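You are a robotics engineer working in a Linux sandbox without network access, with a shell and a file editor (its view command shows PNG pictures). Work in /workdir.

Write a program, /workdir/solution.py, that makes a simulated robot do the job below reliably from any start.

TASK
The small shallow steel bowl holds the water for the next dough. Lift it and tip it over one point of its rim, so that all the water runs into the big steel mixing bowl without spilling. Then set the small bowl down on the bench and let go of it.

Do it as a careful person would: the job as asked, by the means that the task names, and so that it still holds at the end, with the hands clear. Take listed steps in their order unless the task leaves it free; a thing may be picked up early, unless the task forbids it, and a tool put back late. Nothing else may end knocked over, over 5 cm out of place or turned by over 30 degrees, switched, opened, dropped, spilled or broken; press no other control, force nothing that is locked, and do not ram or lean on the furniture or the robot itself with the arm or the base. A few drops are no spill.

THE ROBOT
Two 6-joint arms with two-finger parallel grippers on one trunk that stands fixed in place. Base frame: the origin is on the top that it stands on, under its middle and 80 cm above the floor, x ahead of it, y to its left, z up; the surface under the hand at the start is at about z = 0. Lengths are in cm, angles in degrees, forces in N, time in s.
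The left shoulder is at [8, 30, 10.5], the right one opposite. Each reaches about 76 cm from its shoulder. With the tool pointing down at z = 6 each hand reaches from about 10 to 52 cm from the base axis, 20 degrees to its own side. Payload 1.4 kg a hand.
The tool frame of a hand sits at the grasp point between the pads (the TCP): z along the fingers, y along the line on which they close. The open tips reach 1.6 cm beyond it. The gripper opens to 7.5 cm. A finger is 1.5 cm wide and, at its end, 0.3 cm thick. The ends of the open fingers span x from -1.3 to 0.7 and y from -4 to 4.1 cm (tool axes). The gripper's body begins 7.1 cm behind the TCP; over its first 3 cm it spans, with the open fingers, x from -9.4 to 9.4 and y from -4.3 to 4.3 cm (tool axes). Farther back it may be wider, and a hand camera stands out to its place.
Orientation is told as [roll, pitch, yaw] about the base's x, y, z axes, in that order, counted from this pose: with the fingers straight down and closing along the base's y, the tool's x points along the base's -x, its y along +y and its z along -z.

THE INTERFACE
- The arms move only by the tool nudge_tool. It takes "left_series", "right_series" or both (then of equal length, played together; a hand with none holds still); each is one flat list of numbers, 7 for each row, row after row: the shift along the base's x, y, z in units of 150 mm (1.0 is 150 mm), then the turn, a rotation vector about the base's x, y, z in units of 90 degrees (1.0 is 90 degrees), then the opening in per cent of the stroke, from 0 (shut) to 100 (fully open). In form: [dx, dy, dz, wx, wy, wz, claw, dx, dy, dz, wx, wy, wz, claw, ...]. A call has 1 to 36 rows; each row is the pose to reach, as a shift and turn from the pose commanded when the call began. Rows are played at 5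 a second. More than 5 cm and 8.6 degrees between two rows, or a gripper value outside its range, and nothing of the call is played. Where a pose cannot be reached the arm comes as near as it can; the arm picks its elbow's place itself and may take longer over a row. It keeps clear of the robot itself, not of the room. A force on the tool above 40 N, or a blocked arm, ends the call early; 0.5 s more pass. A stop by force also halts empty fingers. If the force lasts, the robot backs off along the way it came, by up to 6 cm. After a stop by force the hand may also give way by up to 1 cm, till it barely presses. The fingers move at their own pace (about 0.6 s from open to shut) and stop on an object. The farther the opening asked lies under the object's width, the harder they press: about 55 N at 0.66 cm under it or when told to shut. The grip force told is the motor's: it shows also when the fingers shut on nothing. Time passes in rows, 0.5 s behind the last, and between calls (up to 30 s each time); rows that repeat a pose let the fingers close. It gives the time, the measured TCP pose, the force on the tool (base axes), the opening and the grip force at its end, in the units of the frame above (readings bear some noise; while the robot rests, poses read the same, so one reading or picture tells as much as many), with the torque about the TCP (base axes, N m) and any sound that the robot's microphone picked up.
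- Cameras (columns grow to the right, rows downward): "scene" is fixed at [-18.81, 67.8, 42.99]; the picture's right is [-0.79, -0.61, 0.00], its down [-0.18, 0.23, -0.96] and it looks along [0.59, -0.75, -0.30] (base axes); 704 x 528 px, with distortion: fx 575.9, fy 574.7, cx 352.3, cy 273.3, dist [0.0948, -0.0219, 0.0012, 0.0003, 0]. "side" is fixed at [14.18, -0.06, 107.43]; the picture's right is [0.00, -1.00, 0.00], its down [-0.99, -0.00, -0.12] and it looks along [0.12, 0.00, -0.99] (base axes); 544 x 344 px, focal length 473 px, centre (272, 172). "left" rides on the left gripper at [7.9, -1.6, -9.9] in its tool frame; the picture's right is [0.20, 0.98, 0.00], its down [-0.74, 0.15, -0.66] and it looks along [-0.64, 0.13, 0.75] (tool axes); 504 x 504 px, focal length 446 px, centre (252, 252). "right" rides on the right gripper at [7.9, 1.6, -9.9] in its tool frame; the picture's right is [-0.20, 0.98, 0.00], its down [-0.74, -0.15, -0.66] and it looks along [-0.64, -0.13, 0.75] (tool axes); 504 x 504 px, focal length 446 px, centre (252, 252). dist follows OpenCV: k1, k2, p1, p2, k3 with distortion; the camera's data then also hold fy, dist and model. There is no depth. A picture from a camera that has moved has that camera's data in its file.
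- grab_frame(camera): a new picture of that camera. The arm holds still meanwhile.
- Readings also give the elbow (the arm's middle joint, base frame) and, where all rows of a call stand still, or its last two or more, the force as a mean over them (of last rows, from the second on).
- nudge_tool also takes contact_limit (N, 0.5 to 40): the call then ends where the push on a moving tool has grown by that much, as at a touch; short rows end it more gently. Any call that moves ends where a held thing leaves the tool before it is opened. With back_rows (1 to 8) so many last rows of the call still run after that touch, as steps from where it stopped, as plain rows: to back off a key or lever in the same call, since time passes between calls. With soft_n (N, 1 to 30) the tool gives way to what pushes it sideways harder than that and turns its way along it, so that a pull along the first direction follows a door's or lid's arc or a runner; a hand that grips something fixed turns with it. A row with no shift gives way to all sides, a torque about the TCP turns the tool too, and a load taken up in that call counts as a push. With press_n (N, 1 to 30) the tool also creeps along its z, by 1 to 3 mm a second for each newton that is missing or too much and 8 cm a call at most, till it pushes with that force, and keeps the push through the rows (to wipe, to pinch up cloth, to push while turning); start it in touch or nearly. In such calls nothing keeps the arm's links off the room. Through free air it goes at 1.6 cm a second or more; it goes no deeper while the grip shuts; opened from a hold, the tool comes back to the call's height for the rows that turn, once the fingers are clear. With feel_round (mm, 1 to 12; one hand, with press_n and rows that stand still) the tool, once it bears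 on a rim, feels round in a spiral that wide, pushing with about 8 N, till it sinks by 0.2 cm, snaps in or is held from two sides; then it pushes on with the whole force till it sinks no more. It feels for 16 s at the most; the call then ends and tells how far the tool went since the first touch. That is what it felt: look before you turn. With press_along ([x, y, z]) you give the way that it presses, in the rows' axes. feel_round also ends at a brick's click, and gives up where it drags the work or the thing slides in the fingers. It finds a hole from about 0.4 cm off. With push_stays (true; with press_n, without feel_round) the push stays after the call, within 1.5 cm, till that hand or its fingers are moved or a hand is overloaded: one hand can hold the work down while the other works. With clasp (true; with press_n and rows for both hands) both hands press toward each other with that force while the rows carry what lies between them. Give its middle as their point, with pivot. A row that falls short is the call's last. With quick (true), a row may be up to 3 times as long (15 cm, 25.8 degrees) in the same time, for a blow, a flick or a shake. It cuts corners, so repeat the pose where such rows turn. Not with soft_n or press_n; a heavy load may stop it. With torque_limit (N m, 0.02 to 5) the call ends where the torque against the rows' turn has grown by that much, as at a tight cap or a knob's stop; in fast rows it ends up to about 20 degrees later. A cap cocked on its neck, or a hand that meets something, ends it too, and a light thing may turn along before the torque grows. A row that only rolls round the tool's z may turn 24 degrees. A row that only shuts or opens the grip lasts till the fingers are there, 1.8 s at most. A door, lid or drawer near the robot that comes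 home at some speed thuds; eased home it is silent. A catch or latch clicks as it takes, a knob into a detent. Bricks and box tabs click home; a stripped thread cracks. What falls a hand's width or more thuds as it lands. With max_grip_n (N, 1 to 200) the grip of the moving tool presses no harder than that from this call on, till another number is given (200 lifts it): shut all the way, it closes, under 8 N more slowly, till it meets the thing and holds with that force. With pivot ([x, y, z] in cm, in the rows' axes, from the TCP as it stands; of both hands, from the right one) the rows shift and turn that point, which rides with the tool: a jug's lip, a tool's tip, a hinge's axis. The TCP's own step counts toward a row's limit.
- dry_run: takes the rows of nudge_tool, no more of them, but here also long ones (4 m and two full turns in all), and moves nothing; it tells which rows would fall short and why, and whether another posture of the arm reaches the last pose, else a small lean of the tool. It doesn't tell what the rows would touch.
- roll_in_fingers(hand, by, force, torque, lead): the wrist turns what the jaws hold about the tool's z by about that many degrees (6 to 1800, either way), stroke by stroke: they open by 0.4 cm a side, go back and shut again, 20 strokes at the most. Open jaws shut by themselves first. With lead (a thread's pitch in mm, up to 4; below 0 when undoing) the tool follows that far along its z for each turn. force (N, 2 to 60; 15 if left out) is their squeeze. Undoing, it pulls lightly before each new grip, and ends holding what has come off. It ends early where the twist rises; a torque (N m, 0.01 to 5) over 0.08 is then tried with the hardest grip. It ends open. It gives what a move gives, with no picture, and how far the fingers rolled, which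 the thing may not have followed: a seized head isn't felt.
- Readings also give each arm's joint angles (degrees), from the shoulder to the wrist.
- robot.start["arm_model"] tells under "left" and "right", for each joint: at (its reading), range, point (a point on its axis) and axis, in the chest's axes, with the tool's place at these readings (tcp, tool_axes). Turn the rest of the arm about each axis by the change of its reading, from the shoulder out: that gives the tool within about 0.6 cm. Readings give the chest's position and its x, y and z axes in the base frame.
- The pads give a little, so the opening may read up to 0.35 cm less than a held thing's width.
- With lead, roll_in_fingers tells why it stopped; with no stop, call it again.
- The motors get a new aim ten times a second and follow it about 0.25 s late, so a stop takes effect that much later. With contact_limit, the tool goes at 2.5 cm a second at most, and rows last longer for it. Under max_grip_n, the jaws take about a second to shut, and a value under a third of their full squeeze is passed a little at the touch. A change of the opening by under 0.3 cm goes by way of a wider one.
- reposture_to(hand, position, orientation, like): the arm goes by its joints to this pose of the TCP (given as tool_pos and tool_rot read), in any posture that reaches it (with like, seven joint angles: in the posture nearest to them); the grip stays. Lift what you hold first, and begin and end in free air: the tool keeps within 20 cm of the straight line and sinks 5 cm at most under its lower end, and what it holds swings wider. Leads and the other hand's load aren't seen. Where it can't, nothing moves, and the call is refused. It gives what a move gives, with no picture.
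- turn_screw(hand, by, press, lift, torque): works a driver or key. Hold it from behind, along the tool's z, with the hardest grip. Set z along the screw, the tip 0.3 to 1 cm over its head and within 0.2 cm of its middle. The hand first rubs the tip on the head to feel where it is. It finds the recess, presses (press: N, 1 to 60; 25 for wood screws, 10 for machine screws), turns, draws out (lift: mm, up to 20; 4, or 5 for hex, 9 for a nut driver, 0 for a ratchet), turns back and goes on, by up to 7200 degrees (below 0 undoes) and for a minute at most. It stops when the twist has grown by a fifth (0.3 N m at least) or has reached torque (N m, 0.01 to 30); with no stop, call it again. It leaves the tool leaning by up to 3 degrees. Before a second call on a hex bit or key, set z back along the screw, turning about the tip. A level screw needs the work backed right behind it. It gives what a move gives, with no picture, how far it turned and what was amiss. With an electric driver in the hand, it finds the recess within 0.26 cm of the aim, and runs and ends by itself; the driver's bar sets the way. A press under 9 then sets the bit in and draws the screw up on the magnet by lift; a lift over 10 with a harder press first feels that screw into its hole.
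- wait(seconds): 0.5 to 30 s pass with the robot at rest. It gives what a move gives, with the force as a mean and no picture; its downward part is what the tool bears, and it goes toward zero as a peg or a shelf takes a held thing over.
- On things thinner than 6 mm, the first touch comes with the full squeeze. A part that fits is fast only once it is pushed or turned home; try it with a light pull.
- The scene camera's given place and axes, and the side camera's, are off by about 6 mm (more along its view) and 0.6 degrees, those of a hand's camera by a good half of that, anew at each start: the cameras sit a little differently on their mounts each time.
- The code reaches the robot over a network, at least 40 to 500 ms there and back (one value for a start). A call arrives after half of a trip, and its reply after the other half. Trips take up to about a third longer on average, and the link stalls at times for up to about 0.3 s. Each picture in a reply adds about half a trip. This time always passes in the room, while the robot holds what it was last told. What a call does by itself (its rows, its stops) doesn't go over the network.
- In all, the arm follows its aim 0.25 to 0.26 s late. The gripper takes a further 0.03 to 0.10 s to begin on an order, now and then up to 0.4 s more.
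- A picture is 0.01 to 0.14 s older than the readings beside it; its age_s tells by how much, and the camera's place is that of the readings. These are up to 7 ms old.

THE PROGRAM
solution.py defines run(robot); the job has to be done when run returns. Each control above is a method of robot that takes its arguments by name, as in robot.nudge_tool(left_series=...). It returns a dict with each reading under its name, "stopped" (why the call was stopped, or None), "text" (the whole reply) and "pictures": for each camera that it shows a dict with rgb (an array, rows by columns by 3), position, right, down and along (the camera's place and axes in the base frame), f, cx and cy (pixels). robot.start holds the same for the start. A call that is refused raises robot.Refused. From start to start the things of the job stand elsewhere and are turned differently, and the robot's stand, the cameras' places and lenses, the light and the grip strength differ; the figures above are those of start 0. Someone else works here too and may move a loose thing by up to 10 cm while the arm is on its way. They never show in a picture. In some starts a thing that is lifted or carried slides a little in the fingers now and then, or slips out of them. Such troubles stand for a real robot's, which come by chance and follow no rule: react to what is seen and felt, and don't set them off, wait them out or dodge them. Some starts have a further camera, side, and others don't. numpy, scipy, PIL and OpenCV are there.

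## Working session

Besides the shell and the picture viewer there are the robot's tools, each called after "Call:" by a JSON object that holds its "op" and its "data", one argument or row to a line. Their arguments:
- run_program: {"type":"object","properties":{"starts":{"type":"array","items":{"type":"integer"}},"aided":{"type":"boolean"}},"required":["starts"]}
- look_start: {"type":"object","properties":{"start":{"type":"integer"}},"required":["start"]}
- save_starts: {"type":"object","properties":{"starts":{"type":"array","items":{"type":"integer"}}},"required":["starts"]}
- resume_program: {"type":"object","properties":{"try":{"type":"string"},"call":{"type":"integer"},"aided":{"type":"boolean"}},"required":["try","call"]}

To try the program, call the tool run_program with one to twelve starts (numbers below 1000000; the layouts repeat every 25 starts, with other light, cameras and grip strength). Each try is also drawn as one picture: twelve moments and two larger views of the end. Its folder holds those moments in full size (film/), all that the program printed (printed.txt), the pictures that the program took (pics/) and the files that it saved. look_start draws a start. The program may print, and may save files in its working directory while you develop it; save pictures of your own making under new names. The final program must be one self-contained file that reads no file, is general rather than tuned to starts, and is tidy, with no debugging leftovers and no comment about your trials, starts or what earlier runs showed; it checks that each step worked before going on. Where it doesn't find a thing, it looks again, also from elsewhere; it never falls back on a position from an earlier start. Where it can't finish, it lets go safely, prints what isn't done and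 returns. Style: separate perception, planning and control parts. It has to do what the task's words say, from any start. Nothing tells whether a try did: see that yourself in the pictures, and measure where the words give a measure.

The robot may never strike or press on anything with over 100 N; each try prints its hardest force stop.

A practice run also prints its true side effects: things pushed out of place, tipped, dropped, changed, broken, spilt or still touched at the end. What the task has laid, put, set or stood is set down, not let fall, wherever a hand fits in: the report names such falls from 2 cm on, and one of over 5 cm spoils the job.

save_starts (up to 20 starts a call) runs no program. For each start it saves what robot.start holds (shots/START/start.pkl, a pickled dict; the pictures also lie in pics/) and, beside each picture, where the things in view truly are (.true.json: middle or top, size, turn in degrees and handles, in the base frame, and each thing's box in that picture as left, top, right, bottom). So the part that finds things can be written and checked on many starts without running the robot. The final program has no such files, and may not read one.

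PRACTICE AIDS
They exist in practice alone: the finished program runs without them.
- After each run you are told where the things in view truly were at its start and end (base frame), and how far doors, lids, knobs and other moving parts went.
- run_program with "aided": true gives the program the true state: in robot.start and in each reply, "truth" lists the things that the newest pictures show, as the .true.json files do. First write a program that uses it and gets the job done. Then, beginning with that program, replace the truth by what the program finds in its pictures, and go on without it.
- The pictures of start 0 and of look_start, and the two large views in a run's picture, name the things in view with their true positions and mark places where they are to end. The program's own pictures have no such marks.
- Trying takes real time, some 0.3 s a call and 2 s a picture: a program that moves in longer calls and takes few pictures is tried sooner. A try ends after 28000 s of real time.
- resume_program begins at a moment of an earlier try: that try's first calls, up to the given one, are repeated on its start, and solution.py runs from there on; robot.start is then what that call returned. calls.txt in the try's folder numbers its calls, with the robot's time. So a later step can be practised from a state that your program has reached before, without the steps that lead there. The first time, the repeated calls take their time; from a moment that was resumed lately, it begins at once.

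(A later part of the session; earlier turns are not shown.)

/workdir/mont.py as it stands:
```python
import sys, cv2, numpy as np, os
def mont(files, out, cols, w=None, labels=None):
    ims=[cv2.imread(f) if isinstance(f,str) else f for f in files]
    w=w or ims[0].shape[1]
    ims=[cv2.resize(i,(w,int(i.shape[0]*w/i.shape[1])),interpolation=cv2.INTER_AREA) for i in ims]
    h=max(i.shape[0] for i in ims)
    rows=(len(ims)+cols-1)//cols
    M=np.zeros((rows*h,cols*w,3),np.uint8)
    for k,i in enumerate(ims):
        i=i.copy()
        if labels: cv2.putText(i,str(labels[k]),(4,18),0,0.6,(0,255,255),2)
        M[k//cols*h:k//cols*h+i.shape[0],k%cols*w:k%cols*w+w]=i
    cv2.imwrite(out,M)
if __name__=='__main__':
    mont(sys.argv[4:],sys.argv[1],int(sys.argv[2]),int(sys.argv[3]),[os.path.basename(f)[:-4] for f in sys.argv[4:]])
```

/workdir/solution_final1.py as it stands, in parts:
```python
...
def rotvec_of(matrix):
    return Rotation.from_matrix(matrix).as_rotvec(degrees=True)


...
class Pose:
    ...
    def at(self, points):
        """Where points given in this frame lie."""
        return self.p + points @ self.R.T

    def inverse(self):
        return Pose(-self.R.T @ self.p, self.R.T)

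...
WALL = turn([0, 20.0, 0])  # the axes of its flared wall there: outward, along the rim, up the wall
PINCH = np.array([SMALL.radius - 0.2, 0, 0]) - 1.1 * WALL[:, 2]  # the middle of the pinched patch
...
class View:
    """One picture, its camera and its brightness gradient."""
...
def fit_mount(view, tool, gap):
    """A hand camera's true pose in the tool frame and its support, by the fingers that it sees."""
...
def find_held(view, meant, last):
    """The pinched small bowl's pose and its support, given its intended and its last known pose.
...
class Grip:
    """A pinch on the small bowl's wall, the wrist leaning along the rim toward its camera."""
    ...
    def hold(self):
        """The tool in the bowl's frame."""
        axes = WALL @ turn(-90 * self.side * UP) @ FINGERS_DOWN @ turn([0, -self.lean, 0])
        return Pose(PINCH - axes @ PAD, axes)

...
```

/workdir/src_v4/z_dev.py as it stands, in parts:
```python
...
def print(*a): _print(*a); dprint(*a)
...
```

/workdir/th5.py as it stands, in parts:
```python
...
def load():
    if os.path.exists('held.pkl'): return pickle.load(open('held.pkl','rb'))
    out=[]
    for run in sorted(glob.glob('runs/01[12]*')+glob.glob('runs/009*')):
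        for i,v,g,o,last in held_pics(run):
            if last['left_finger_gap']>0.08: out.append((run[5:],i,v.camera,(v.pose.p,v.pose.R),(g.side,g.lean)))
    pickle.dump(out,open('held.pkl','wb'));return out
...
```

Call:
{"op": "run_program", "data": {
  "starts": [53,57,59,63,64],
  "aided": true
}}

```text
start 53: the program ran to its end; ended at 98 s after 44 calls; force stops 0; side effects: none; picture: runs/016_start53/film.png
truly, at the start (base frame, cm): small steel bowl middle [30.6, 29.1, 2.1], turned 13.0 degrees; steel mixing bowl middle [27.5, -7.0, 6.3], turned 151.0 degrees; open bag of flour middle [53.0, -43.0, 9.4], turned -98.0 degrees; sunflower oil bottle middle [59.0, 35.0, 13.7], turned -80.0 degrees; sponge middle [21.0, -37.0, 1.6]; lid middle [59.0, 35.0, 26.8], turned -80.0 degrees; bread bags box middle [41.0, 62.0, 12.0], turned -94.0 degrees; dial middle [19.0, 55.0, 4.8], turned to 0.0 degrees (shut 0.0, open 355.0); kitchen timer middle [19.0, 55.0, 1.7], turned -90.0 degrees
truly, at the end (base frame, cm): small steel bowl middle [30.8, 29.2, 2.1], turned 13.0 degrees; steel mixing bowl middle [27.5, -7.0, 6.3], turned 151.0 degrees; sponge middle [21.0, -37.0, 1.6]; open bag of flour middle [53.0, -43.0, 9.4], turned -98.0 degrees; lid middle [59.0, 35.0, 26.8], turned -80.0 degrees; sunflower oil bottle middle [59.0, 35.0, 13.7], turned -80.0 degrees; bread bags box middle [41.0, 62.0, 12.0], turned -94.0 degrees; dial middle [19.0, 55.0, 4.8], turned to 0.0 degrees (shut 0.0, open 355.0)
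truly, parts that move: dial turns from 0 (shut) to 355 (open) degrees: 0 at the start, 0 to 0 on the way, 0 at the end
tilt 17.0

start 57: the program ran to its end; ended at 98 s after 42 calls; force stops 0; side effects: none; picture: runs/016_start57/film.png
truly, at the start (base frame, cm): small steel bowl middle [21.6, 24.9, 2.1], turned -54.0 degrees; steel mixing bowl middle [25.4, -6.9, 6.3], turned -160.0 degrees; open bag of flour middle [53.0, -43.0, 9.4], turned -98.0 degrees; sunflower oil bottle middle [59.0, 35.0, 13.7], turned -80.0 degrees; sponge middle [21.0, -37.0, 1.6]; lid middle [59.0, 35.0, 26.8], turned -80.0 degrees; bread bags box middle [41.0, 62.0, 12.0], turned -94.0 degrees; dial middle [19.0, 55.0, 4.8], turned to 0.0 degrees (shut 0.0, open 355.0); kitchen timer middle [19.0, 55.0, 1.7], turned -90.0 degrees
truly, at the end (base frame, cm): small steel bowl middle [22.0, 25.0, 2.1], turned -59.0 degrees; steel mixing bowl middle [25.4, -6.9, 6.3], turned -160.0 degrees; sponge middle [21.0, -37.0, 1.6]; lid middle [59.0, 35.0, 26.8], turned -80.0 degrees; open bag of flour middle [53.0, -43.0, 9.4], turned -98.0 degrees; sunflower oil bottle middle [59.0, 35.0, 13.7], turned -80.0 degrees; bread bags box middle [41.0, 62.0, 12.0], turned -94.0 degrees; dial middle [19.0, 55.0, 4.8], turned to 0.0 degrees (shut 0.0, open 355.0); kitchen timer middle [19.0, 55.0, 1.7], turned -90.0 degrees
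truly, parts that move: dial turns from 0 (shut) to 355 (open) degrees: 0 at the start, 0 to 0 on the way, 0 at the end
tilt 18.5

start 59: the program ran to its end; ended at 110 s after 44 calls; force stops 0; side effects: none; picture: runs/016_start59/film.png
truly, at the start (base frame, cm): small steel bowl middle [23.3, 35.4, 2.1], turned 131.0 degrees; steel mixing bowl middle [35.8, 2.5, 6.3], turned -57.0 degrees; open bag of flour middle [53.0, -33.0, 9.4], turned -98.0 degrees; sponge middle [21.0, -27.0, 1.6]; sunflower oil bottle middle [59.0, 45.0, 13.7], turned -80.0 degrees; lid middle [59.0, 45.0, 26.8], turned -80.0 degrees; bread bags box middle [41.0, 72.0, 12.0], turned -94.0 degrees
truly, at the end (base frame, cm): small steel bowl middle [23.4, 35.6, 2.1], turned 129.0 degrees; steel mixing bowl middle [35.8, 2.5, 6.3], turned -57.0 degrees; open bag of flour middle [53.0, -33.0, 9.4], turned -98.0 degrees; sponge middle [21.0, -27.0, 1.6]; lid middle [59.0, 45.0, 26.8], turned -80.0 degrees; sunflower oil bottle middle [59.0, 45.0, 13.7], turned -80.0 degrees
tilt 20.0

start 63: the program ran to its end; ended at 97 s after 44 calls; force stops 0; side effects: none; picture: runs/016_start63/film.png
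truly, at the start (base frame, cm): small steel bowl middle [36.9, 30.9, 2.1], turned -165.0 degrees; steel mixing bowl middle [31.1, -3.5, 6.3], turned -3.0 degrees; open bag of flour middle [53.0, -43.0, 9.4], turned -98.0 degrees; sunflower oil bottle middle [59.0, 35.0, 13.7], turned -80.0 degrees; sponge middle [21.0, -37.0, 1.6]; lid middle [59.0, 35.0, 26.8], turned -80.0 degrees; bread bags box middle [41.0, 62.0, 12.0], turned -94.0 degrees; dial middle [19.0, 55.0, 4.8], turned to 0.0 degrees (shut 0.0, open 355.0)
truly, at the end (base frame, cm): small steel bowl middle [37.2, 31.0, 2.1], turned -166.0 degrees; steel mixing bowl middle [31.1, -3.5, 6.3], turned -3.0 degrees; sponge middle [21.0, -37.0, 1.6]; lid middle [59.0, 35.0, 26.8], turned -80.0 degrees; open bag of flour middle [53.0, -43.0, 9.4], turned -98.0 degrees; sunflower oil bottle middle [59.0, 35.0, 13.7], turned -80.0 degrees; kitchen timer middle [19.0, 55.0, 1.7], turned -90.0 degrees
truly, parts that move: dial turns from 0 (shut) to 355 (open) degrees: 0 at the start, 0 to 0 on the way, 0 at the end
tilt 22.0

start 64: the program ran to its end; ended at 114 s after 42 calls; force stops 0; side effects: spilled 21 ml or g; something was spilt; picture: runs/016_start64/film.png
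truly, at the start (base frame, cm): small steel bowl middle [29.6, 23.0, 2.1], turned 170.0 degrees; steel mixing bowl middle [30.7, -10.2, 6.3], turned -65.0 degrees; sunflower oil bottle middle [54.0, 35.0, 13.7], turned -80.0 degrees; open bag of flour middle [48.0, -43.0, 9.4], turned -98.0 degrees; lid middle [54.0, 35.0, 26.8], turned -80.0 degrees; sponge middle [16.0, -37.0, 1.6]; bread bags box middle [36.0, 62.0, 12.0], turned -94.0 degrees
truly, at the end (base frame, cm): small steel bowl middle [29.8, 23.2, 2.1], turned 167.0 degrees; steel mixing bowl middle [30.7, -10.2, 6.3], turned -65.0 degrees; lid middle [54.0, 35.0, 26.8], turned -80.0 degrees; open bag of flour middle [48.0, -43.0, 9.4], turned -98.0 degrees; sponge middle [16.0, -37.0, 1.6]; sunflower oil bottle middle [54.0, 35.0, 13.7], turned -80.0 degrees; bread bags box middle [36.0, 62.0, 12.0], turned -94.0 degrees
tilt 25.0
```

```bash
cd /workdir; cp solution_final1.py solution.py; python3 sm.py runs/016_* | grep -o "T[0-9]*\]" | tr '\n' ' '; python3 - <<'E'
import sys,glob,cv2,numpy as np,os,json
from mont import mont
ims=[];lab=[]
def top(f):
    c=json.load(open(f[:-4]+'.json')) if os.path.exists(f[:-4]+'.json') else {}
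    if 'position' not in c: c=json.load(open(os.path.dirname(f)+'/000_side.json'))
    X,Y=np.meshgrid(np.arange(10,50,0.1),np.arange(50,10,-0.1)); P=np.stack([X,Y,0*X],-1)-c['position']
    z=P@c['along']; u=c['f']*(P@c['right'])/z+c['cx']; v=c['f']*(P@c['down'])/z+c['cy']
    return cv2.remap(cv2.imread(f),u.astype('f4'),v.astype('f4'),cv2.INTER_CUBIC)
for run in sorted(glob.glob('runs/016_*')):
    f=sorted(glob.glob(run+'/pics/*_side.png'))[-2]
    ims.append((255*(top(f)/255.)**0.6).astype(np.uint8));lab.append(run[5:])
f='runs/014_start40/pics/063_side.png'; ims.append((255*(top(f)/255.)**0.6).astype(np.uint8));lab.append('40')
for r in (54,55):
    f=sorted(glob.glob('runs/015_start%d/pics/*_side.png'%r))[-1]; ims.append((255*(top(f)/255.)**0.6).astype(np.uint8));lab.append(str(r))
mont(ims,'v/a.png',4,400,labels=lab)
E
```

```text
T1] T16] T1] T4] T95] T2] T0] T1] T19] T2] T3] T98] T2] T1] T1] T20] T1] T2] T97] T0] T2] T1] T22] T1] T0] T98] T0] T0] T2] T24] T2] T3] T96] T2] T0] 
```

View /workdir/v/a.png

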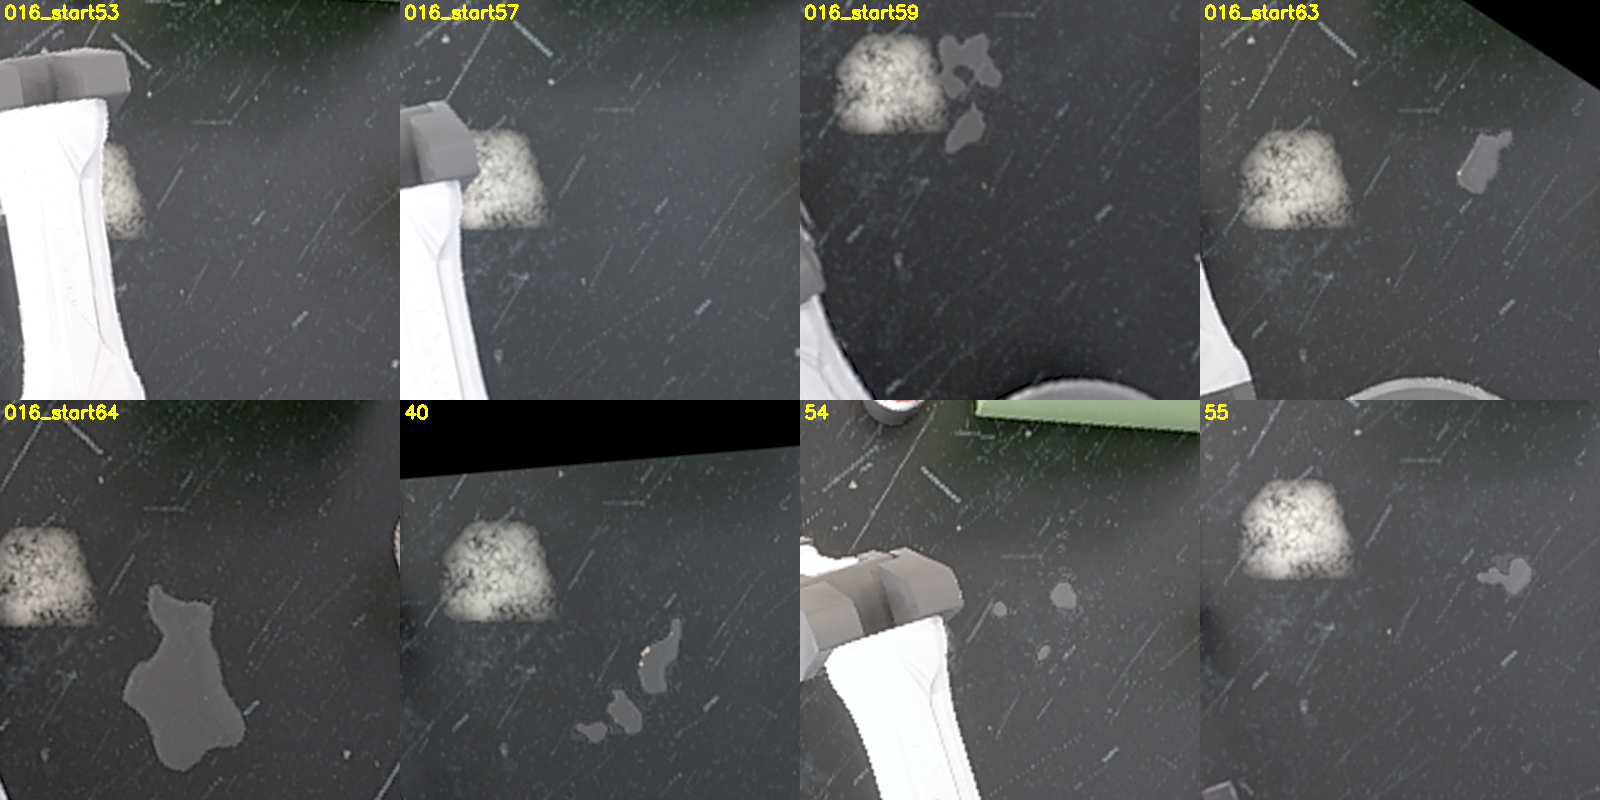

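```bash
cd /workdir; cmp solution.py solution_final1.py && echo same
```

```text
same
```

Call:
{"op": "run_program", "data": {
  "starts": [1015,2017,3018,4019,5020,6021,7022,8023,9024,10000,11001,12002]
}}

```text
start 1015: the program ran to its end; ended at 86 s after 38 calls; force stops 0; side effects: none; picture: runs/017_start1015/film.png
truly, at the start (base frame, cm): small steel bowl middle [29.7, 16.9, 2.1], turned 134.0 degrees; steel mixing bowl middle [27.0, -14.2, 6.3], turned -93.0 degrees; open bag of flour middle [53.0, -43.0, 9.4], turned -98.0 degrees; sunflower oil bottle middle [59.0, 35.0, 13.7], turned -80.0 degrees; sponge middle [21.0, -37.0, 1.6]; bread bags box middle [41.0, 62.0, 12.0], turned -94.0 degrees; dial middle [19.0, 55.0, 4.8], turned to 0.0 degrees (shut 0.0, open 355.0)
truly, at the end (base frame, cm): small steel bowl middle [29.8, 16.9, 2.1], turned 132.0 degrees; steel mixing bowl middle [27.0, -14.2, 6.3], turned -93.0 degrees; sponge middle [21.0, -37.0, 1.6]; lid middle [59.0, 35.0, 26.8], turned -80.0 degrees; open bag of flour middle [53.0, -43.0, 9.4], turned -98.0 degrees; sunflower oil bottle middle [59.0, 35.0, 13.7], turned -80.0 degrees; bread bags box middle [41.0, 62.0, 12.0], turned -94.0 degrees; dial middle [19.0, 55.0, 4.8], turned to 0.0 degrees (shut 0.0, open 355.0); kitchen timer middle [19.0, 55.0, 1.7], turned -90.0 degrees
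truly, parts that move: dial turns from 0 (shut) to 355 (open) degrees: 0 at the start, 0 to 0 on the way, 0 at the end
Done: poured, set down and let go.

start 2017: the program ran to its end; ended at 78 s after 36 calls; force stops 0; side effects: none; picture: runs/017_start2017/film.png
truly, at the start (base frame, cm): small steel bowl middle [35.3, 27.7, 2.1], turned 51.0 degrees; steel mixing bowl middle [31.5, -1.1, 6.3], turned 107.0 degrees; open bag of flour middle [53.0, -33.0, 9.4], turned -98.0 degrees; sponge middle [21.0, -27.0, 1.6]; sunflower oil bottle middle [59.0, 45.0, 13.7], turned -80.0 degrees; lid middle [59.0, 45.0, 26.8], turned -80.0 degrees; dial middle [19.0, 65.0, 4.8], turned to 0.0 degrees (shut 0.0, open 355.0); bread bags box middle [41.0, 72.0, 12.0], turned -94.0 degrees; kitchen timer middle [19.0, 65.0, 1.7], turned -90.0 degrees
truly, at the end (base frame, cm): small steel bowl middle [35.4, 27.4, 2.1], turned 47.0 degrees; steel mixing bowl middle [31.5, -1.1, 6.3], turned 107.0 degrees; open bag of flour middle [53.0, -33.0, 9.4], turned -98.0 degrees; sponge middle [21.0, -27.0, 1.6]; lid middle [59.0, 45.0, 26.8], turned -80.0 degrees; sunflower oil bottle middle [59.0, 45.0, 13.7], turned -80.0 degrees
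truly, parts that move: dial turns from 0 (shut) to 355 (open) degrees: 0 at the start, 0 to 0 on the way, 0 at the end
Done: poured, set down and let go.

start 3018: the program ran to its end; ended at 89 s after 37 calls; force stops 0; side effects: none; picture: runs/017_start3018/film.png
truly, at the start (base frame, cm): small steel bowl middle [21.9, 25.9, 2.1], turned -4.0 degrees; steel mixing bowl middle [23.9, -5.4, 6.3], turned 91.0 degrees; open bag of flour middle [53.0, -33.0, 9.4], turned -98.0 degrees; sponge middle [21.0, -27.0, 1.6]; sunflower oil bottle middle [59.0, 45.0, 13.7], turned -80.0 degrees; dial middle [19.0, 65.0, 4.8], turned to 0.0 degrees (shut 0.0, open 355.0); bread bags box middle [41.0, 72.0, 12.0], turned -94.0 degrees
truly, at the end (base frame, cm): small steel bowl middle [21.9, 25.9, 2.1], turned -2.0 degrees; steel mixing bowl middle [23.9, -5.4, 6.3], turned 91.0 degrees; open bag of flour middle [53.0, -33.0, 9.4], turned -98.0 degrees; sponge middle [21.0, -27.0, 1.6]; sunflower oil bottle middle [59.0, 45.0, 13.7], turned -80.0 degrees
truly, parts that move: dial turns from 0 (shut) to 355 (open) degrees: 0 at the start, 0 to 0 on the way, 0 at the end
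Done: poured, set down and let go.

start 4019: the program ran to its end; ended at 86 s after 38 calls; force stops 0; side effects: none; picture: runs/017_start4019/film.png
truly, at the start (base frame, cm): small steel bowl middle [24.0, 41.6, 2.1], turned -148.0 degrees; steel mixing bowl middle [26.6, 0.0, 6.3], turned -62.0 degrees; dial middle [19.0, 65.0, 4.8], turned to 0.0 degrees (shut 0.0, open 355.0); kitchen timer middle [19.0, 65.0, 1.7], turned -90.0 degrees; open bag of flour middle [53.0, -33.0, 9.4], turned -98.0 degrees; sponge middle [21.0, -27.0, 1.6]; bread bags box middle [41.0, 72.0, 12.0], turned -94.0 degrees; sunflower oil bottle middle [59.0, 45.0, 13.7], turned -80.0 degrees
truly, at the end (base frame, cm): small steel bowl middle [24.2, 41.7, 2.1], turned -152.0 degrees; steel mixing bowl middle [26.6, 0.0, 6.3], turned -63.0 degrees; open bag of flour middle [53.0, -33.0, 9.4], turned -98.0 degrees; sponge middle [21.0, -27.0, 1.6]; lid middle [59.0, 45.0, 26.8], turned -80.0 degrees; sunflower oil bottle middle [59.0, 45.0, 13.7], turned -80.0 degrees
truly, parts that move: dial turns from 0 (shut) to 355 (open) degrees: 0 at the start, 0 to 0 on the way, 0 at the end
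Done: poured, set down and let go.

start 5020: the program ran to its end; ended at 88 s after 38 calls; force stops 0; side effects: none; picture: runs/017_start5020/film.png
truly, at the start (base frame, cm): small steel bowl middle [25.7, 23.3, 2.1], turned -26.0 degrees; steel mixing bowl middle [32.6, -1.7, 6.3], turned 89.0 degrees; sunflower oil bottle middle [59.0, 40.0, 13.7], turned -80.0 degrees; open bag of flour middle [53.0, -38.0, 9.4], turned -98.0 degrees; sponge middle [21.0, -32.0, 1.6]; bread bags box middle [41.0, 67.0, 12.0], turned -94.0 degrees
truly, at the end (base frame, cm): small steel bowl middle [26.0, 23.1, 2.1], turned -19.0 degrees; steel mixing bowl middle [32.6, -1.7, 6.3], turned 89.0 degrees; sponge middle [21.0, -32.0, 1.6]; open bag of flour middle [53.0, -38.0, 9.4], turned -98.0 degrees; sunflower oil bottle middle [59.0, 40.0, 13.7], turned -80.0 degrees; bread bags box middle [41.0, 67.0, 12.0], turned -94.0 degrees; dial middle [19.0, 60.0, 4.8], turned to 0.0 degrees (shut 0.0, open 355.0)
truly, parts that move: dial turns from 0 (shut) to 355 (open) degrees: 0 at the start, 0 to 0 on the way, 0 at the end
Done: poured, set down and let go.

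start 6021: the program ran to its end; ended at 93 s after 37 calls; force stops 0; side effects: none; picture: runs/017_start6021/film.png
truly, at the start (base frame, cm): small steel bowl middle [24.3, 28.3, 2.1], turned -178.0 degrees; steel mixing bowl middle [23.0, -9.1, 6.3], turned -171.0 degrees; sunflower oil bottle middle [59.0, 30.0, 13.7], turned -80.0 degrees; open bag of flour middle [53.0, -48.0, 9.4], turned -98.0 degrees; lid middle [59.0, 30.0, 26.8], turned -80.0 degrees; sponge middle [21.0, -42.0, 1.6]; bread bags box middle [41.0, 57.0, 12.0], turned -94.0 degrees
truly, at the end (base frame, cm): small steel bowl middle [24.4, 28.4, 2.1], turned -179.0 degrees; steel mixing bowl middle [23.0, -9.1, 6.3], turned -171.0 degrees; sponge middle [21.0, -42.0, 1.6]; lid middle [59.0, 30.0, 26.8], turned -80.0 degrees; open bag of flour middle [53.0, -48.0, 9.4], turned -98.0 degrees; sunflower oil bottle middle [59.0, 30.0, 13.7], turned -80.0 degrees; bread bags box middle [41.0, 57.0, 12.0], turned -94.0 degrees; dial middle [19.0, 50.0, 4.8], turned to 0.0 degrees (shut 0.0, open 355.0); kitchen timer middle [19.0, 50.0, 1.7], turned -90.0 degrees
truly, parts that move: dial turns from 0 (shut) to 355 (open) degrees: 0 at the start, 0 to 0 on the way, 0 at the end
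Done: poured, set down and let go.

start 7022: the program ran to its end; ended at 85 s after 36 calls; force stops 0; side effects: none; picture: runs/017_start7022/film.png
truly, at the start (base frame, cm): small steel bowl middle [34.7, 34.5, 2.1], turned -166.0 degrees; steel mixing bowl middle [29.3, -0.8, 6.3], turned 138.0 degrees; open bag of flour middle [53.0, -33.0, 9.4], turned -98.0 degrees; sponge middle [21.0, -27.0, 1.6]; sunflower oil bottle middle [59.0, 45.0, 13.7], turned -80.0 degrees; lid middle [59.0, 45.0, 26.8], turned -80.0 degrees; dial middle [19.0, 65.0, 4.8], turned to 0.0 degrees (shut 0.0, open 355.0); bread bags box middle [41.0, 72.0, 12.0], turned -94.0 degrees; kitchen timer middle [19.0, 65.0, 1.7], turned -90.0 degrees
truly, at the end (base frame, cm): small steel bowl middle [35.2, 34.5, 2.1], turned -168.0 degrees; steel mixing bowl middle [29.3, -0.8, 6.3], turned 138.0 degrees; open bag of flour middle [53.0, -33.0, 9.4], turned -98.0 degrees; sponge middle [21.0, -27.0, 1.6]; lid middle [59.0, 45.0, 26.8], turned -80.0 degrees; sunflower oil bottle middle [59.0, 45.0, 13.7], turned -80.0 degrees
truly, parts that move: dial turns from 0 (shut) to 355 (open) degrees: 0 at the start, 0 to 0 on the way, 0 at the end
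Done: poured, set down and let go.

start 8023: the program ran to its end; ended at 87 s after 36 calls; force stops 0; side effects: none; picture: runs/017_start8023/film.png
truly, at the start (base frame, cm): small steel bowl middle [37.0, 39.0, 2.1], turned 100.0 degrees; steel mixing bowl middle [25.1, -3.0, 6.3], turned -154.0 degrees; open bag of flour middle [53.0, -33.0, 9.4], turned -98.0 degrees; sponge middle [21.0, -27.0, 1.6]; sunflower oil bottle middle [59.0, 45.0, 13.7], turned -80.0 degrees; dial middle [19.0, 65.0, 4.8], turned to 0.0 degrees (shut 0.0, open 355.0); bread bags box middle [41.0, 72.0, 12.0], turned -94.0 degrees; kitchen timer middle [19.0, 65.0, 1.7], turned -90.0 degrees
truly, at the end (base frame, cm): small steel bowl middle [37.4, 39.0, 2.1], turned 98.0 degrees; steel mixing bowl middle [25.1, -3.0, 6.3], turned -154.0 degrees; open bag of flour middle [53.0, -33.0, 9.4], turned -98.0 degrees; sponge middle [21.0, -27.0, 1.6]; sunflower oil bottle middle [59.0, 45.0, 13.7], turned -80.0 degrees
truly, parts that move: dial turns from 0 (shut) to 355 (open) degrees: 0 at the start, 0 to 0 on the way, 0 at the end
Done: poured, set down and let go.

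start 9024: the program ran to its end; ended at 82 s after 36 calls; force stops 0; side effects: none; picture: runs/017_start9024/film.png
truly, at the start (base frame, cm): small steel bowl middle [27.4, 24.3, 2.1], turned -25.0 degrees; steel mixing bowl middle [34.3, -2.4, 6.3], turned 86.0 degrees; sunflower oil bottle middle [54.0, 35.0, 13.7], turned -80.0 degrees; open bag of flour middle [48.0, -43.0, 9.4], turned -98.0 degrees; lid middle [54.0, 35.0, 26.8], turned -80.0 degrees; sponge middle [16.0, -37.0, 1.6]; bread bags box middle [36.0, 62.0, 12.0], turned -94.0 degrees; dial middle [14.0, 55.0, 4.8], turned to 0.0 degrees (shut 0.0, open 355.0); kitchen timer middle [14.0, 55.0, 1.7], turned -90.0 degrees
truly, at the end (base frame, cm): small steel bowl middle [27.6, 24.7, 2.1], turned -17.0 degrees; steel mixing bowl middle [34.3, -2.4, 6.3], turned 86.0 degrees; lid middle [54.0, 35.0, 26.8], turned -80.0 degrees; open bag of flour middle [48.0, -43.0, 9.4], turned -98.0 degrees; sponge middle [16.0, -37.0, 1.6]; sunflower oil bottle middle [54.0, 35.0, 13.7], turned -80.0 degrees; bread bags box middle [36.0, 62.0, 12.0], turned -94.0 degrees; dial middle [14.0, 55.0, 4.8], turned to 0.0 degrees (shut 0.0, open 355.0)
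truly, parts that move: dial turns from 0 (shut) to 355 (open) degrees: 0 at the start, 0 to 0 on the way, 0 at the end
Done: poured, set down and let go.

start 10000: the program ran to its end; ended at 85 s after 38 calls; force stops 0; side effects: none; picture: runs/017_start10000/film.png
truly, at the start (base frame, cm): small steel bowl middle [25.1, 23.5, 2.1], turned 38.0 degrees; steel mixing bowl middle [36.7, -7.1, 6.3], turned -143.0 degrees; open bag of flour middle [53.0, -43.0, 9.4], turned -98.0 degrees; sunflower oil bottle middle [59.0, 35.0, 13.7], turned -80.0 degrees; sponge middle [21.0, -37.0, 1.6]; lid middle [59.0, 35.0, 26.8], turned -80.0 degrees; bread bags box middle [41.0, 62.0, 12.0], turned -94.0 degrees; dial middle [19.0, 55.0, 4.8], turned to 0.0 degrees (shut 0.0, open 355.0); kitchen timer middle [19.0, 55.0, 1.7], turned -90.0 degrees
truly, at the end (base frame, cm): small steel bowl middle [25.3, 23.8, 2.1], turned 41.0 degrees; steel mixing bowl middle [36.7, -7.1, 6.3], turned -143.0 degrees; sponge middle [21.0, -37.0, 1.6]; open bag of flour middle [53.0, -43.0, 9.4], turned -98.0 degrees; lid middle [59.0, 35.0, 26.8], turned -80.0 degrees; sunflower oil bottle middle [59.0, 35.0, 13.7], turned -80.0 degrees; bread bags box middle [41.0, 62.0, 12.0], turned -94.0 degrees; dial middle [19.0, 55.0, 4.8], turned to 0.0 degrees (shut 0.0, open 355.0); kitchen timer middle [19.0, 55.0, 1.7], turned -90.0 degrees
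truly, parts that move: dial turns from 0 (shut) to 355 (open) degrees: 0 at the start, 0 to 0 on the way, 0 at the end
Done: poured, set down and let go.

start 11001: the program ran to its end; ended at 90 s after 36 calls; force stops 0; side effects: none; picture: runs/017_start11001/film.png
truly, at the start (base frame, cm): small steel bowl middle [38.3, 33.4, 2.1], turned 146.0 degrees; steel mixing bowl middle [22.6, 1.0, 6.3], turned -72.0 degrees; open bag of flour middle [53.0, -33.0, 9.4], turned -98.0 degrees; sponge middle [21.0, -27.0, 1.6]; sunflower oil bottle middle [59.0, 45.0, 13.7], turned -80.0 degrees; dial middle [19.0, 65.0, 4.8], turned to 0.0 degrees (shut 0.0, open 355.0); bread bags box middle [41.0, 72.0, 12.0], turned -94.0 degrees; kitchen timer middle [19.0, 65.0, 1.7], turned -90.0 degrees
truly, at the end (base frame, cm): small steel bowl middle [38.6, 33.3, 2.1], turned 142.0 degrees; steel mixing bowl middle [22.6, 1.0, 6.3], turned -72.0 degrees; open bag of flour middle [53.0, -33.0, 9.4], turned -98.0 degrees; sponge middle [21.0, -27.0, 1.6]; sunflower oil bottle middle [59.0, 45.0, 13.7], turned -80.0 degrees
truly, parts that move: dial turns from 0 (shut) to 355 (open) degrees: 0 at the start, 0 to 0 on the way, 0 at the end
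Done: poured, set down and let go.

start 12002: the program ran to its end; ended at 78 s after 38 calls; force stops 0; side effects: none; picture: runs/017_start12002/film.png
truly, at the start (base frame, cm): small steel bowl middle [20.3, 18.5, 2.1], turned -14.0 degrees; steel mixing bowl middle [31.0, -15.2, 6.3], turned 160.0 degrees; sunflower oil bottle middle [59.0, 30.0, 13.7], turned -80.0 degrees; open bag of flour middle [53.0, -48.0, 9.4], turned -98.0 degrees; sponge middle [21.0, -42.0, 1.6]; bread bags box middle [41.0, 57.0, 12.0], turned -94.0 degrees; dial middle [19.0, 50.0, 4.8], turned to 0.0 degrees (shut 0.0, open 355.0)
truly, at the end (base frame, cm): small steel bowl middle [20.5, 18.7, 2.1], turned -12.0 degrees; steel mixing bowl middle [31.0, -15.2, 6.3], turned 160.0 degrees; sponge middle [21.0, -42.0, 1.6]; open bag of flour middle [53.0, -48.0, 9.4], turned -98.0 degrees; sunflower oil bottle middle [59.0, 30.0, 13.7], turned -80.0 degrees; bread bags box middle [41.0, 57.0, 12.0], turned -94.0 degrees; dial middle [19.0, 50.0, 4.8], turned to 0.0 degrees (shut 0.0, open 355.0); kitchen timer middle [19.0, 50.0, 1.7], turned -90.0 degrees
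truly, parts that move: dial turns from 0 (shut) to 355 (open) degrees: 0 at the start, 0 to 0 on the way, 0 at the end
Done: poured, set down and let go.
```

```bash
cd /workdir; cat > fin2.py <<'E'
import sys,glob,cv2,numpy as np,os,json
from mont import mont
def top(f):
    c=json.load(open(os.path.dirname(f)+'/000_side.json'))
    X,Y=np.meshgrid(np.arange(10,50,0.16),np.arange(52,-14,-0.2)); P=np.stack([X,Y,0*X],-1)-c['position']
    z=P@c['along']; u=c['f']*(P@c['right'])/z+c['cx']; v=c['f']*(P@c['down'])/z+c['cy']
    return cv2.remap(cv2.imread(f),u.astype('f4'),v.astype('f4'),cv2.INTER_CUBIC)
ims=[];lab=[]
for run in sys.argv[2:]:
    a=cv2.imread(sorted(glob.glob(run+'/film/*.png'))[-1])[70:400,54:540]
    b=cv2.resize(cv2.imread(sorted(glob.glob(run+'/pics/*_left.png'))[-1])[:330,100:470],(222,198)); b=np.vstack([b,np.zeros((132,222,3),np.uint8)])
    t=top(sorted(glob.glob(run+'/pics/*_side.png'))[-1])
    ims.append((255*(np.hstack([t,a,b])/255.)**0.65).astype(np.uint8));lab.append(os.path.basename(run))
mont(ims,sys.argv[1],2,958,labels=lab)
E
python3 fin2.py v/a.png runs/017_start{1015,2017,3018,4019,5020,6021}; python3 fin2.py v/b.png runs/017_start{7022,8023,9024,10000,11001,12002}
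```

```text
(no output)
```

View /workdir/v/a.png

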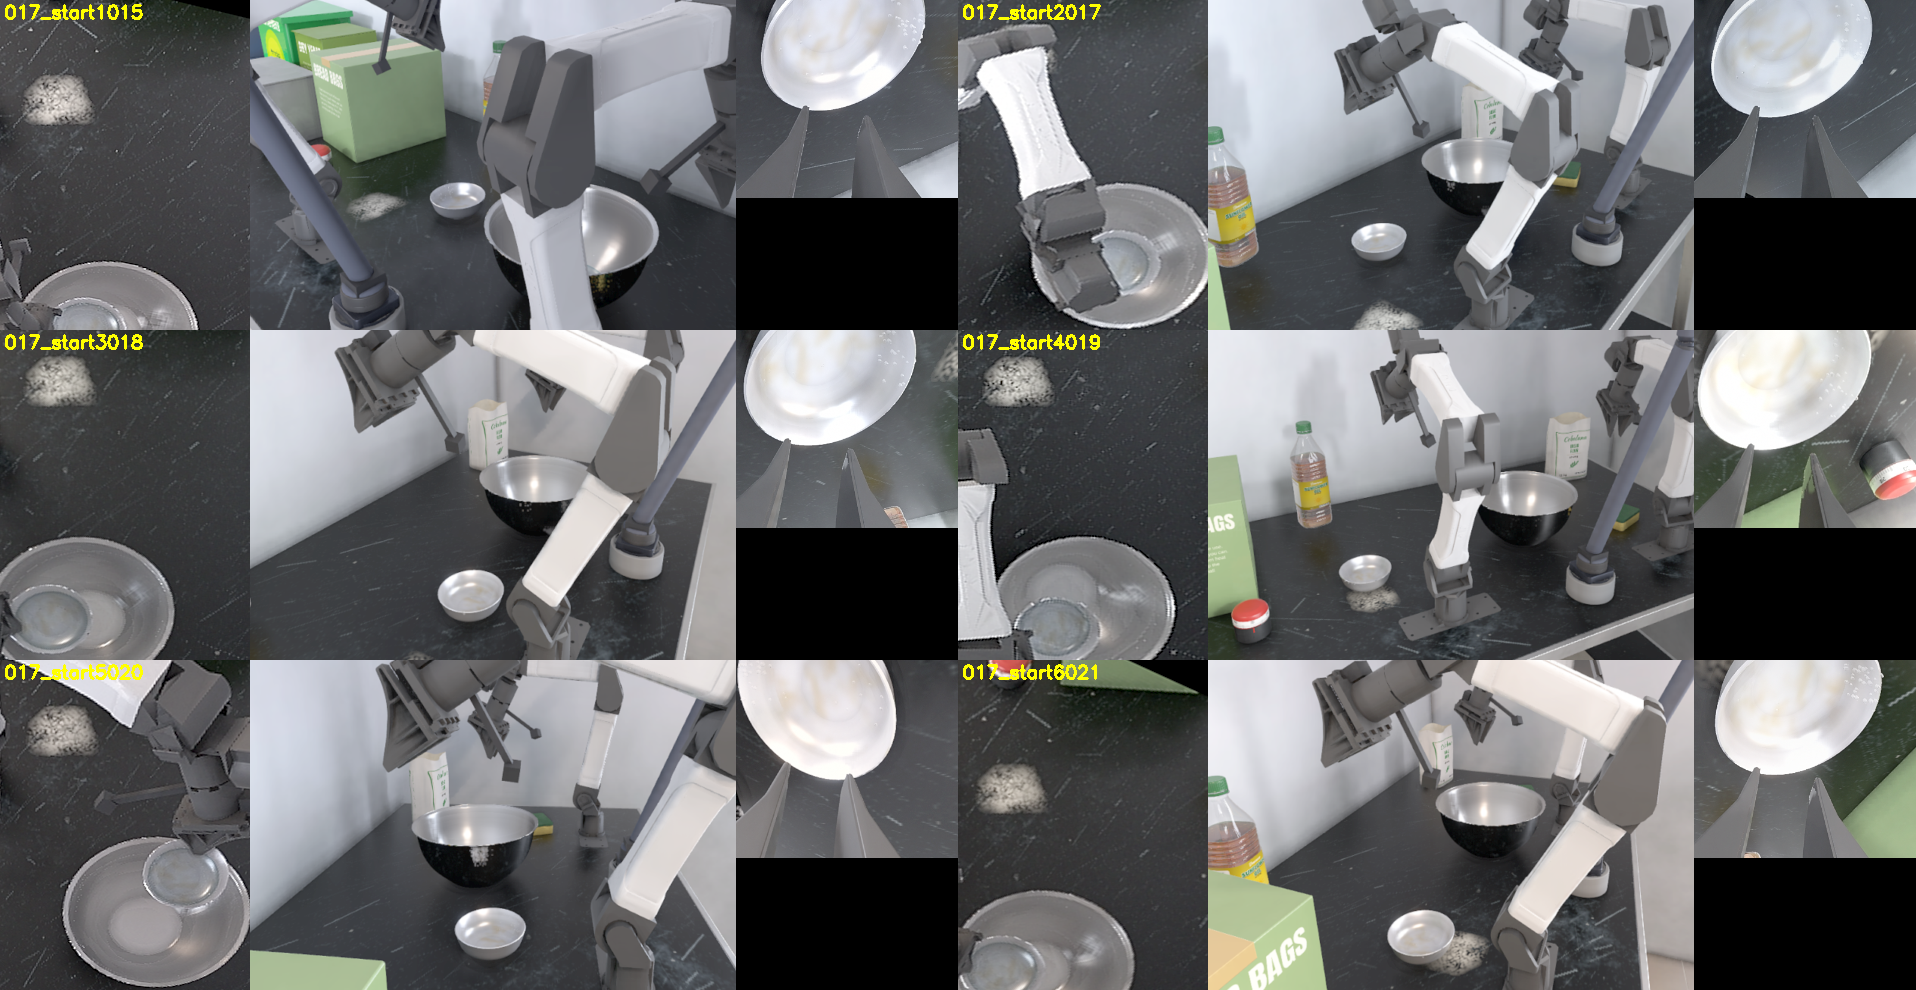

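View /workdir/v/b.png

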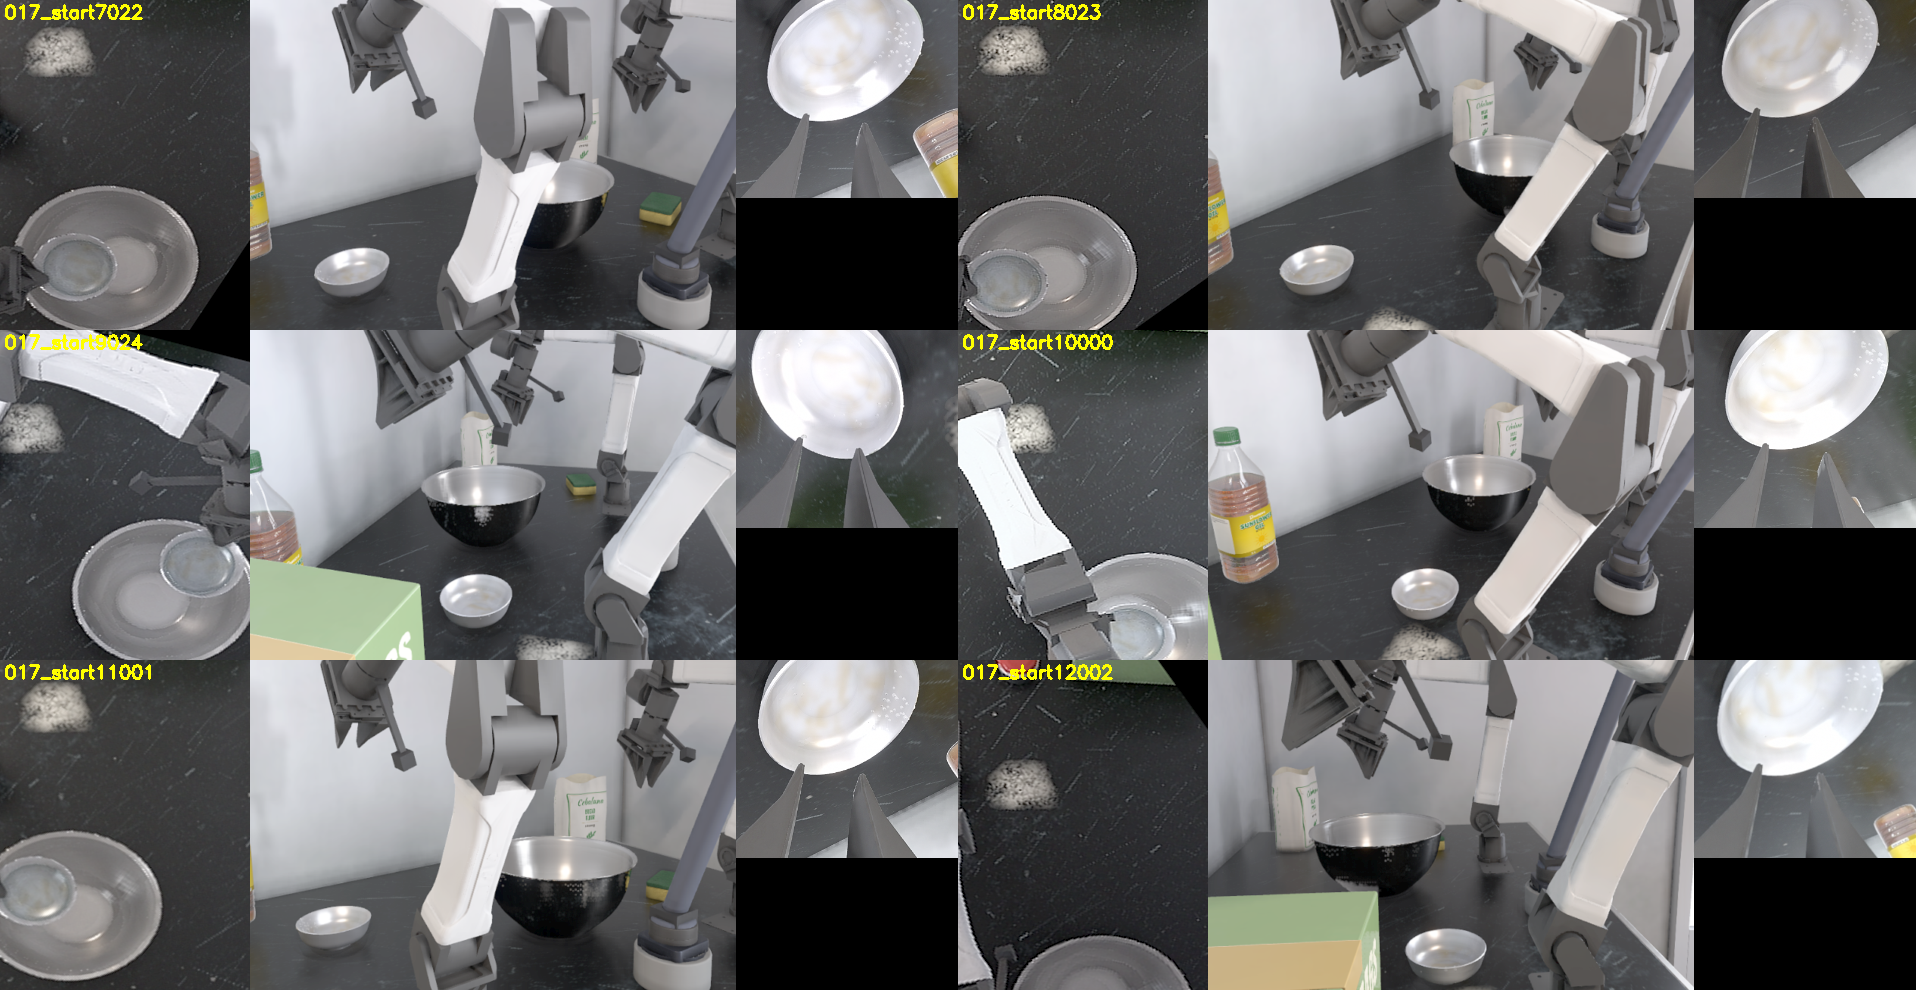

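```bash
cd /workdir; cat > fin3.py <<'E'
import sys,glob,json,os
DBG=lambda *a:None
exec(''.join(open('src/%s.py'%n).read() for n in ('a_head','b_perc','c_plan')))
def view(f):
    c=json.load(open(f[:-4]+'.json')); c['rgb']=cv2.imread(f)[...,::-1]; return View(c)
ax=np.array([[0.20,0.98,0.0],[-0.74,0.15,-0.66],[-0.64,0.13,0.75]]).T
stated=Pose(np.array([7.9,-1.6,-9.9]),Rotation.from_matrix(ax).as_matrix())
for run in sys.argv[1:]:
    fs=sorted(glob.glob(run+'/pics/*_left.png'))
    v=view(fs[1]); v.pose=stated; mount,s=fit_mount(v,Pose(np.zeros(3),np.eye(3)),5.27)
    def fit(f,side,last=None):
        v=view(f); v.pose=mount; meant=Grip(side,30.).hold().inverse()
        b,s=find_held(v,meant,last or meant); D=meant.inverse()@b
        return s,b,-(WALL.T@(D.at(PINCH)-PINCH))[2],(WALL.T@rotvec_of(D.R))[0]
    side=max((1,-1),key=lambda x:fit(fs[-7],x)[0]); out=[];last=None
    for f in (fs[-7],fs[-5],fs[-2]):
        s,last,dn,pv=fit(f,side,last); out.append('%.1f/%.0f(s%.2f)'%(dn,pv,s))
    print(os.path.basename(run),*out)
E
python3 fin3.py runs/015_* runs/017_*; python3 - <<'E'
import glob,cv2,os,numpy as np
from mont import mont
rs=sorted(glob.glob('runs/017_*'))
mont([cv2.imread(sorted(glob.glob(r+'/pics/*_left.png'))[-4]) for r in rs],'v/a.png',6,300,labels=[r[14:] for r in rs])
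E
```

```text
015_start53 -0.3/-2(s0.55) -0.3/-1(s0.54) -0.3/-1(s0.58)
015_start54 -0.1/-3(s0.50) 0.1/-1(s0.44) 1.4/-6(s0.49)
015_start55 -0.0/-1(s0.51) 0.5/2(s0.49) 0.6/2(s0.61)
015_start56 0.0/-0(s0.59) -0.0/0(s0.53) 0.1/3(s0.56)
015_start57 -0.0/-1(s0.58) -0.0/-0(s0.50) 0.3/3(s0.58)
015_start58 0.2/1(s0.27) 0.4/2(s0.36) 1.0/-0(s0.47)
015_start59 -0.1/-1(s0.52) -0.2/-1(s0.47) 0.1/10(s0.49)
015_start60 -0.0/-1(s0.55) -0.0/-2(s0.50) 0.1/4(s0.51)
015_start61 0.0/-1(s0.59) -0.1/-1(s0.51) 0.0/-1(s0.59)
015_start62 -0.2/2(s0.44) -0.1/1(s0.43) -0.2/1(s0.43)
015_start63 -0.1/-1(s0.56) -0.1/-1(s0.46) -0.1/-1(s0.58)
015_start64 -0.0/-0(s0.55) -0.2/-1(s0.42) -0.0/-0(s0.53)
017_start10000 -0.2/-2(s0.47) -0.2/1(s0.47) -0.2/-1(s0.46)
017_start1015 -0.0/-0(s0.54) -0.0/3(s0.49) 0.2/5(s0.53)
017_start11001 -0.1/-1(s0.55) -0.1/-1(s0.48) -0.1/-1(s0.54)
017_start12002 -0.2/-0(s0.56) -0.2/0(s0.48) -0.2/-0(s0.56)
017_start2017 -0.0/-1(s0.59) 0.0/-1(s0.54) 0.0/-1(s0.59)
017_start3018 -0.1/-1(s0.64) -0.1/-1(s0.58) -0.1/-1(s0.62)
017_start4019 -0.1/-0(s0.54) 0.0/-2(s0.44) 0.1/1(s0.49)
017_start5020 -0.2/1(s0.48) -0.2/1(s0.46) -0.1/-2(s0.49)
017_start6021 -0.0/-0(s0.57) -0.0/-1(s0.51) -0.0/-0(s0.59)
017_start7022 -0.0/-1(s0.54) 0.4/-0(s0.49) 0.6/-1(s0.60)
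017_start8023 -0.2/-1(s0.58) -0.1/-0(s0.50) -0.1/-0(s0.58)
017_start9024 -0.2/2(s0.51) 0.2/1(s0.50) 0.3/-2(s0.56)
```

View /workdir/v/a.png

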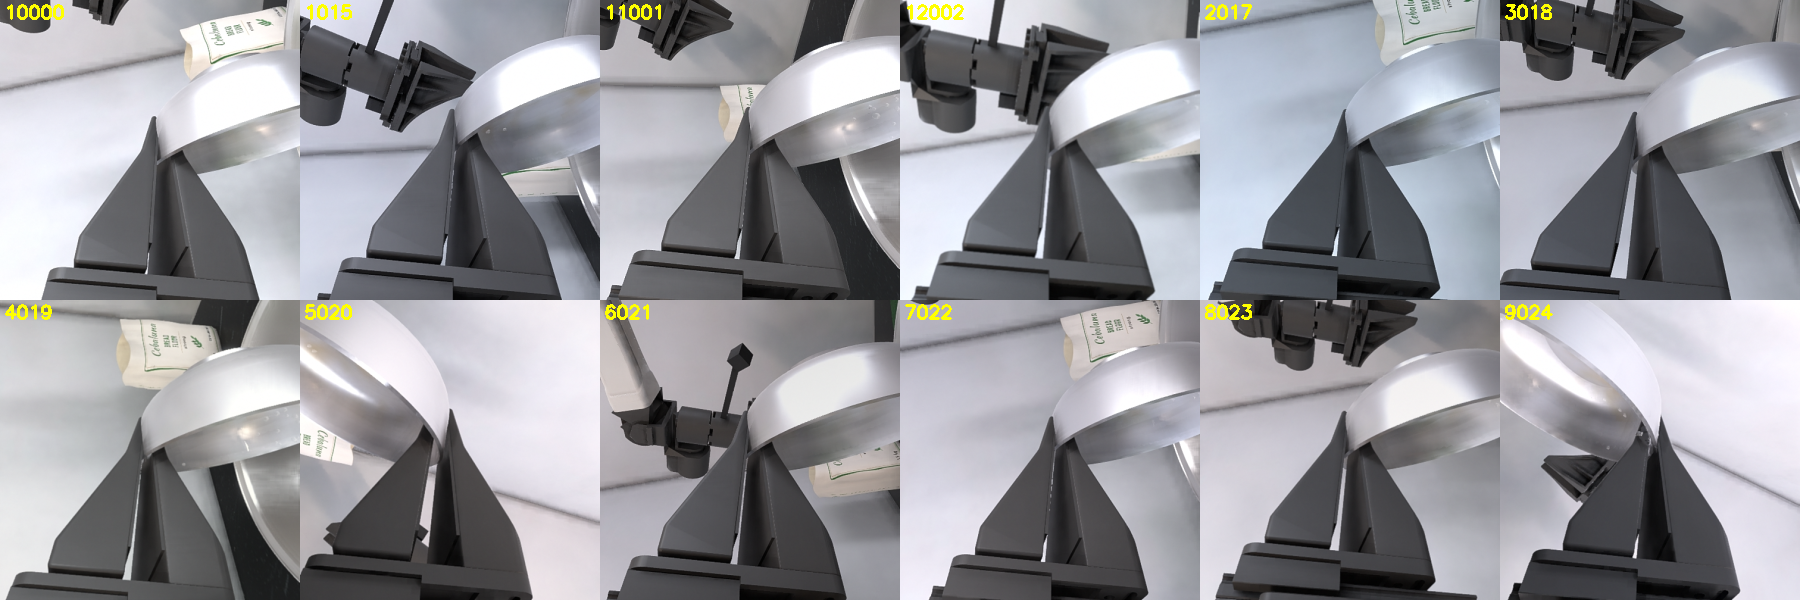

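Call:
{"op": "run_program", "data": {
  "starts": [16]
}}

```text
start 16: the simulator could not run this start; take another
```

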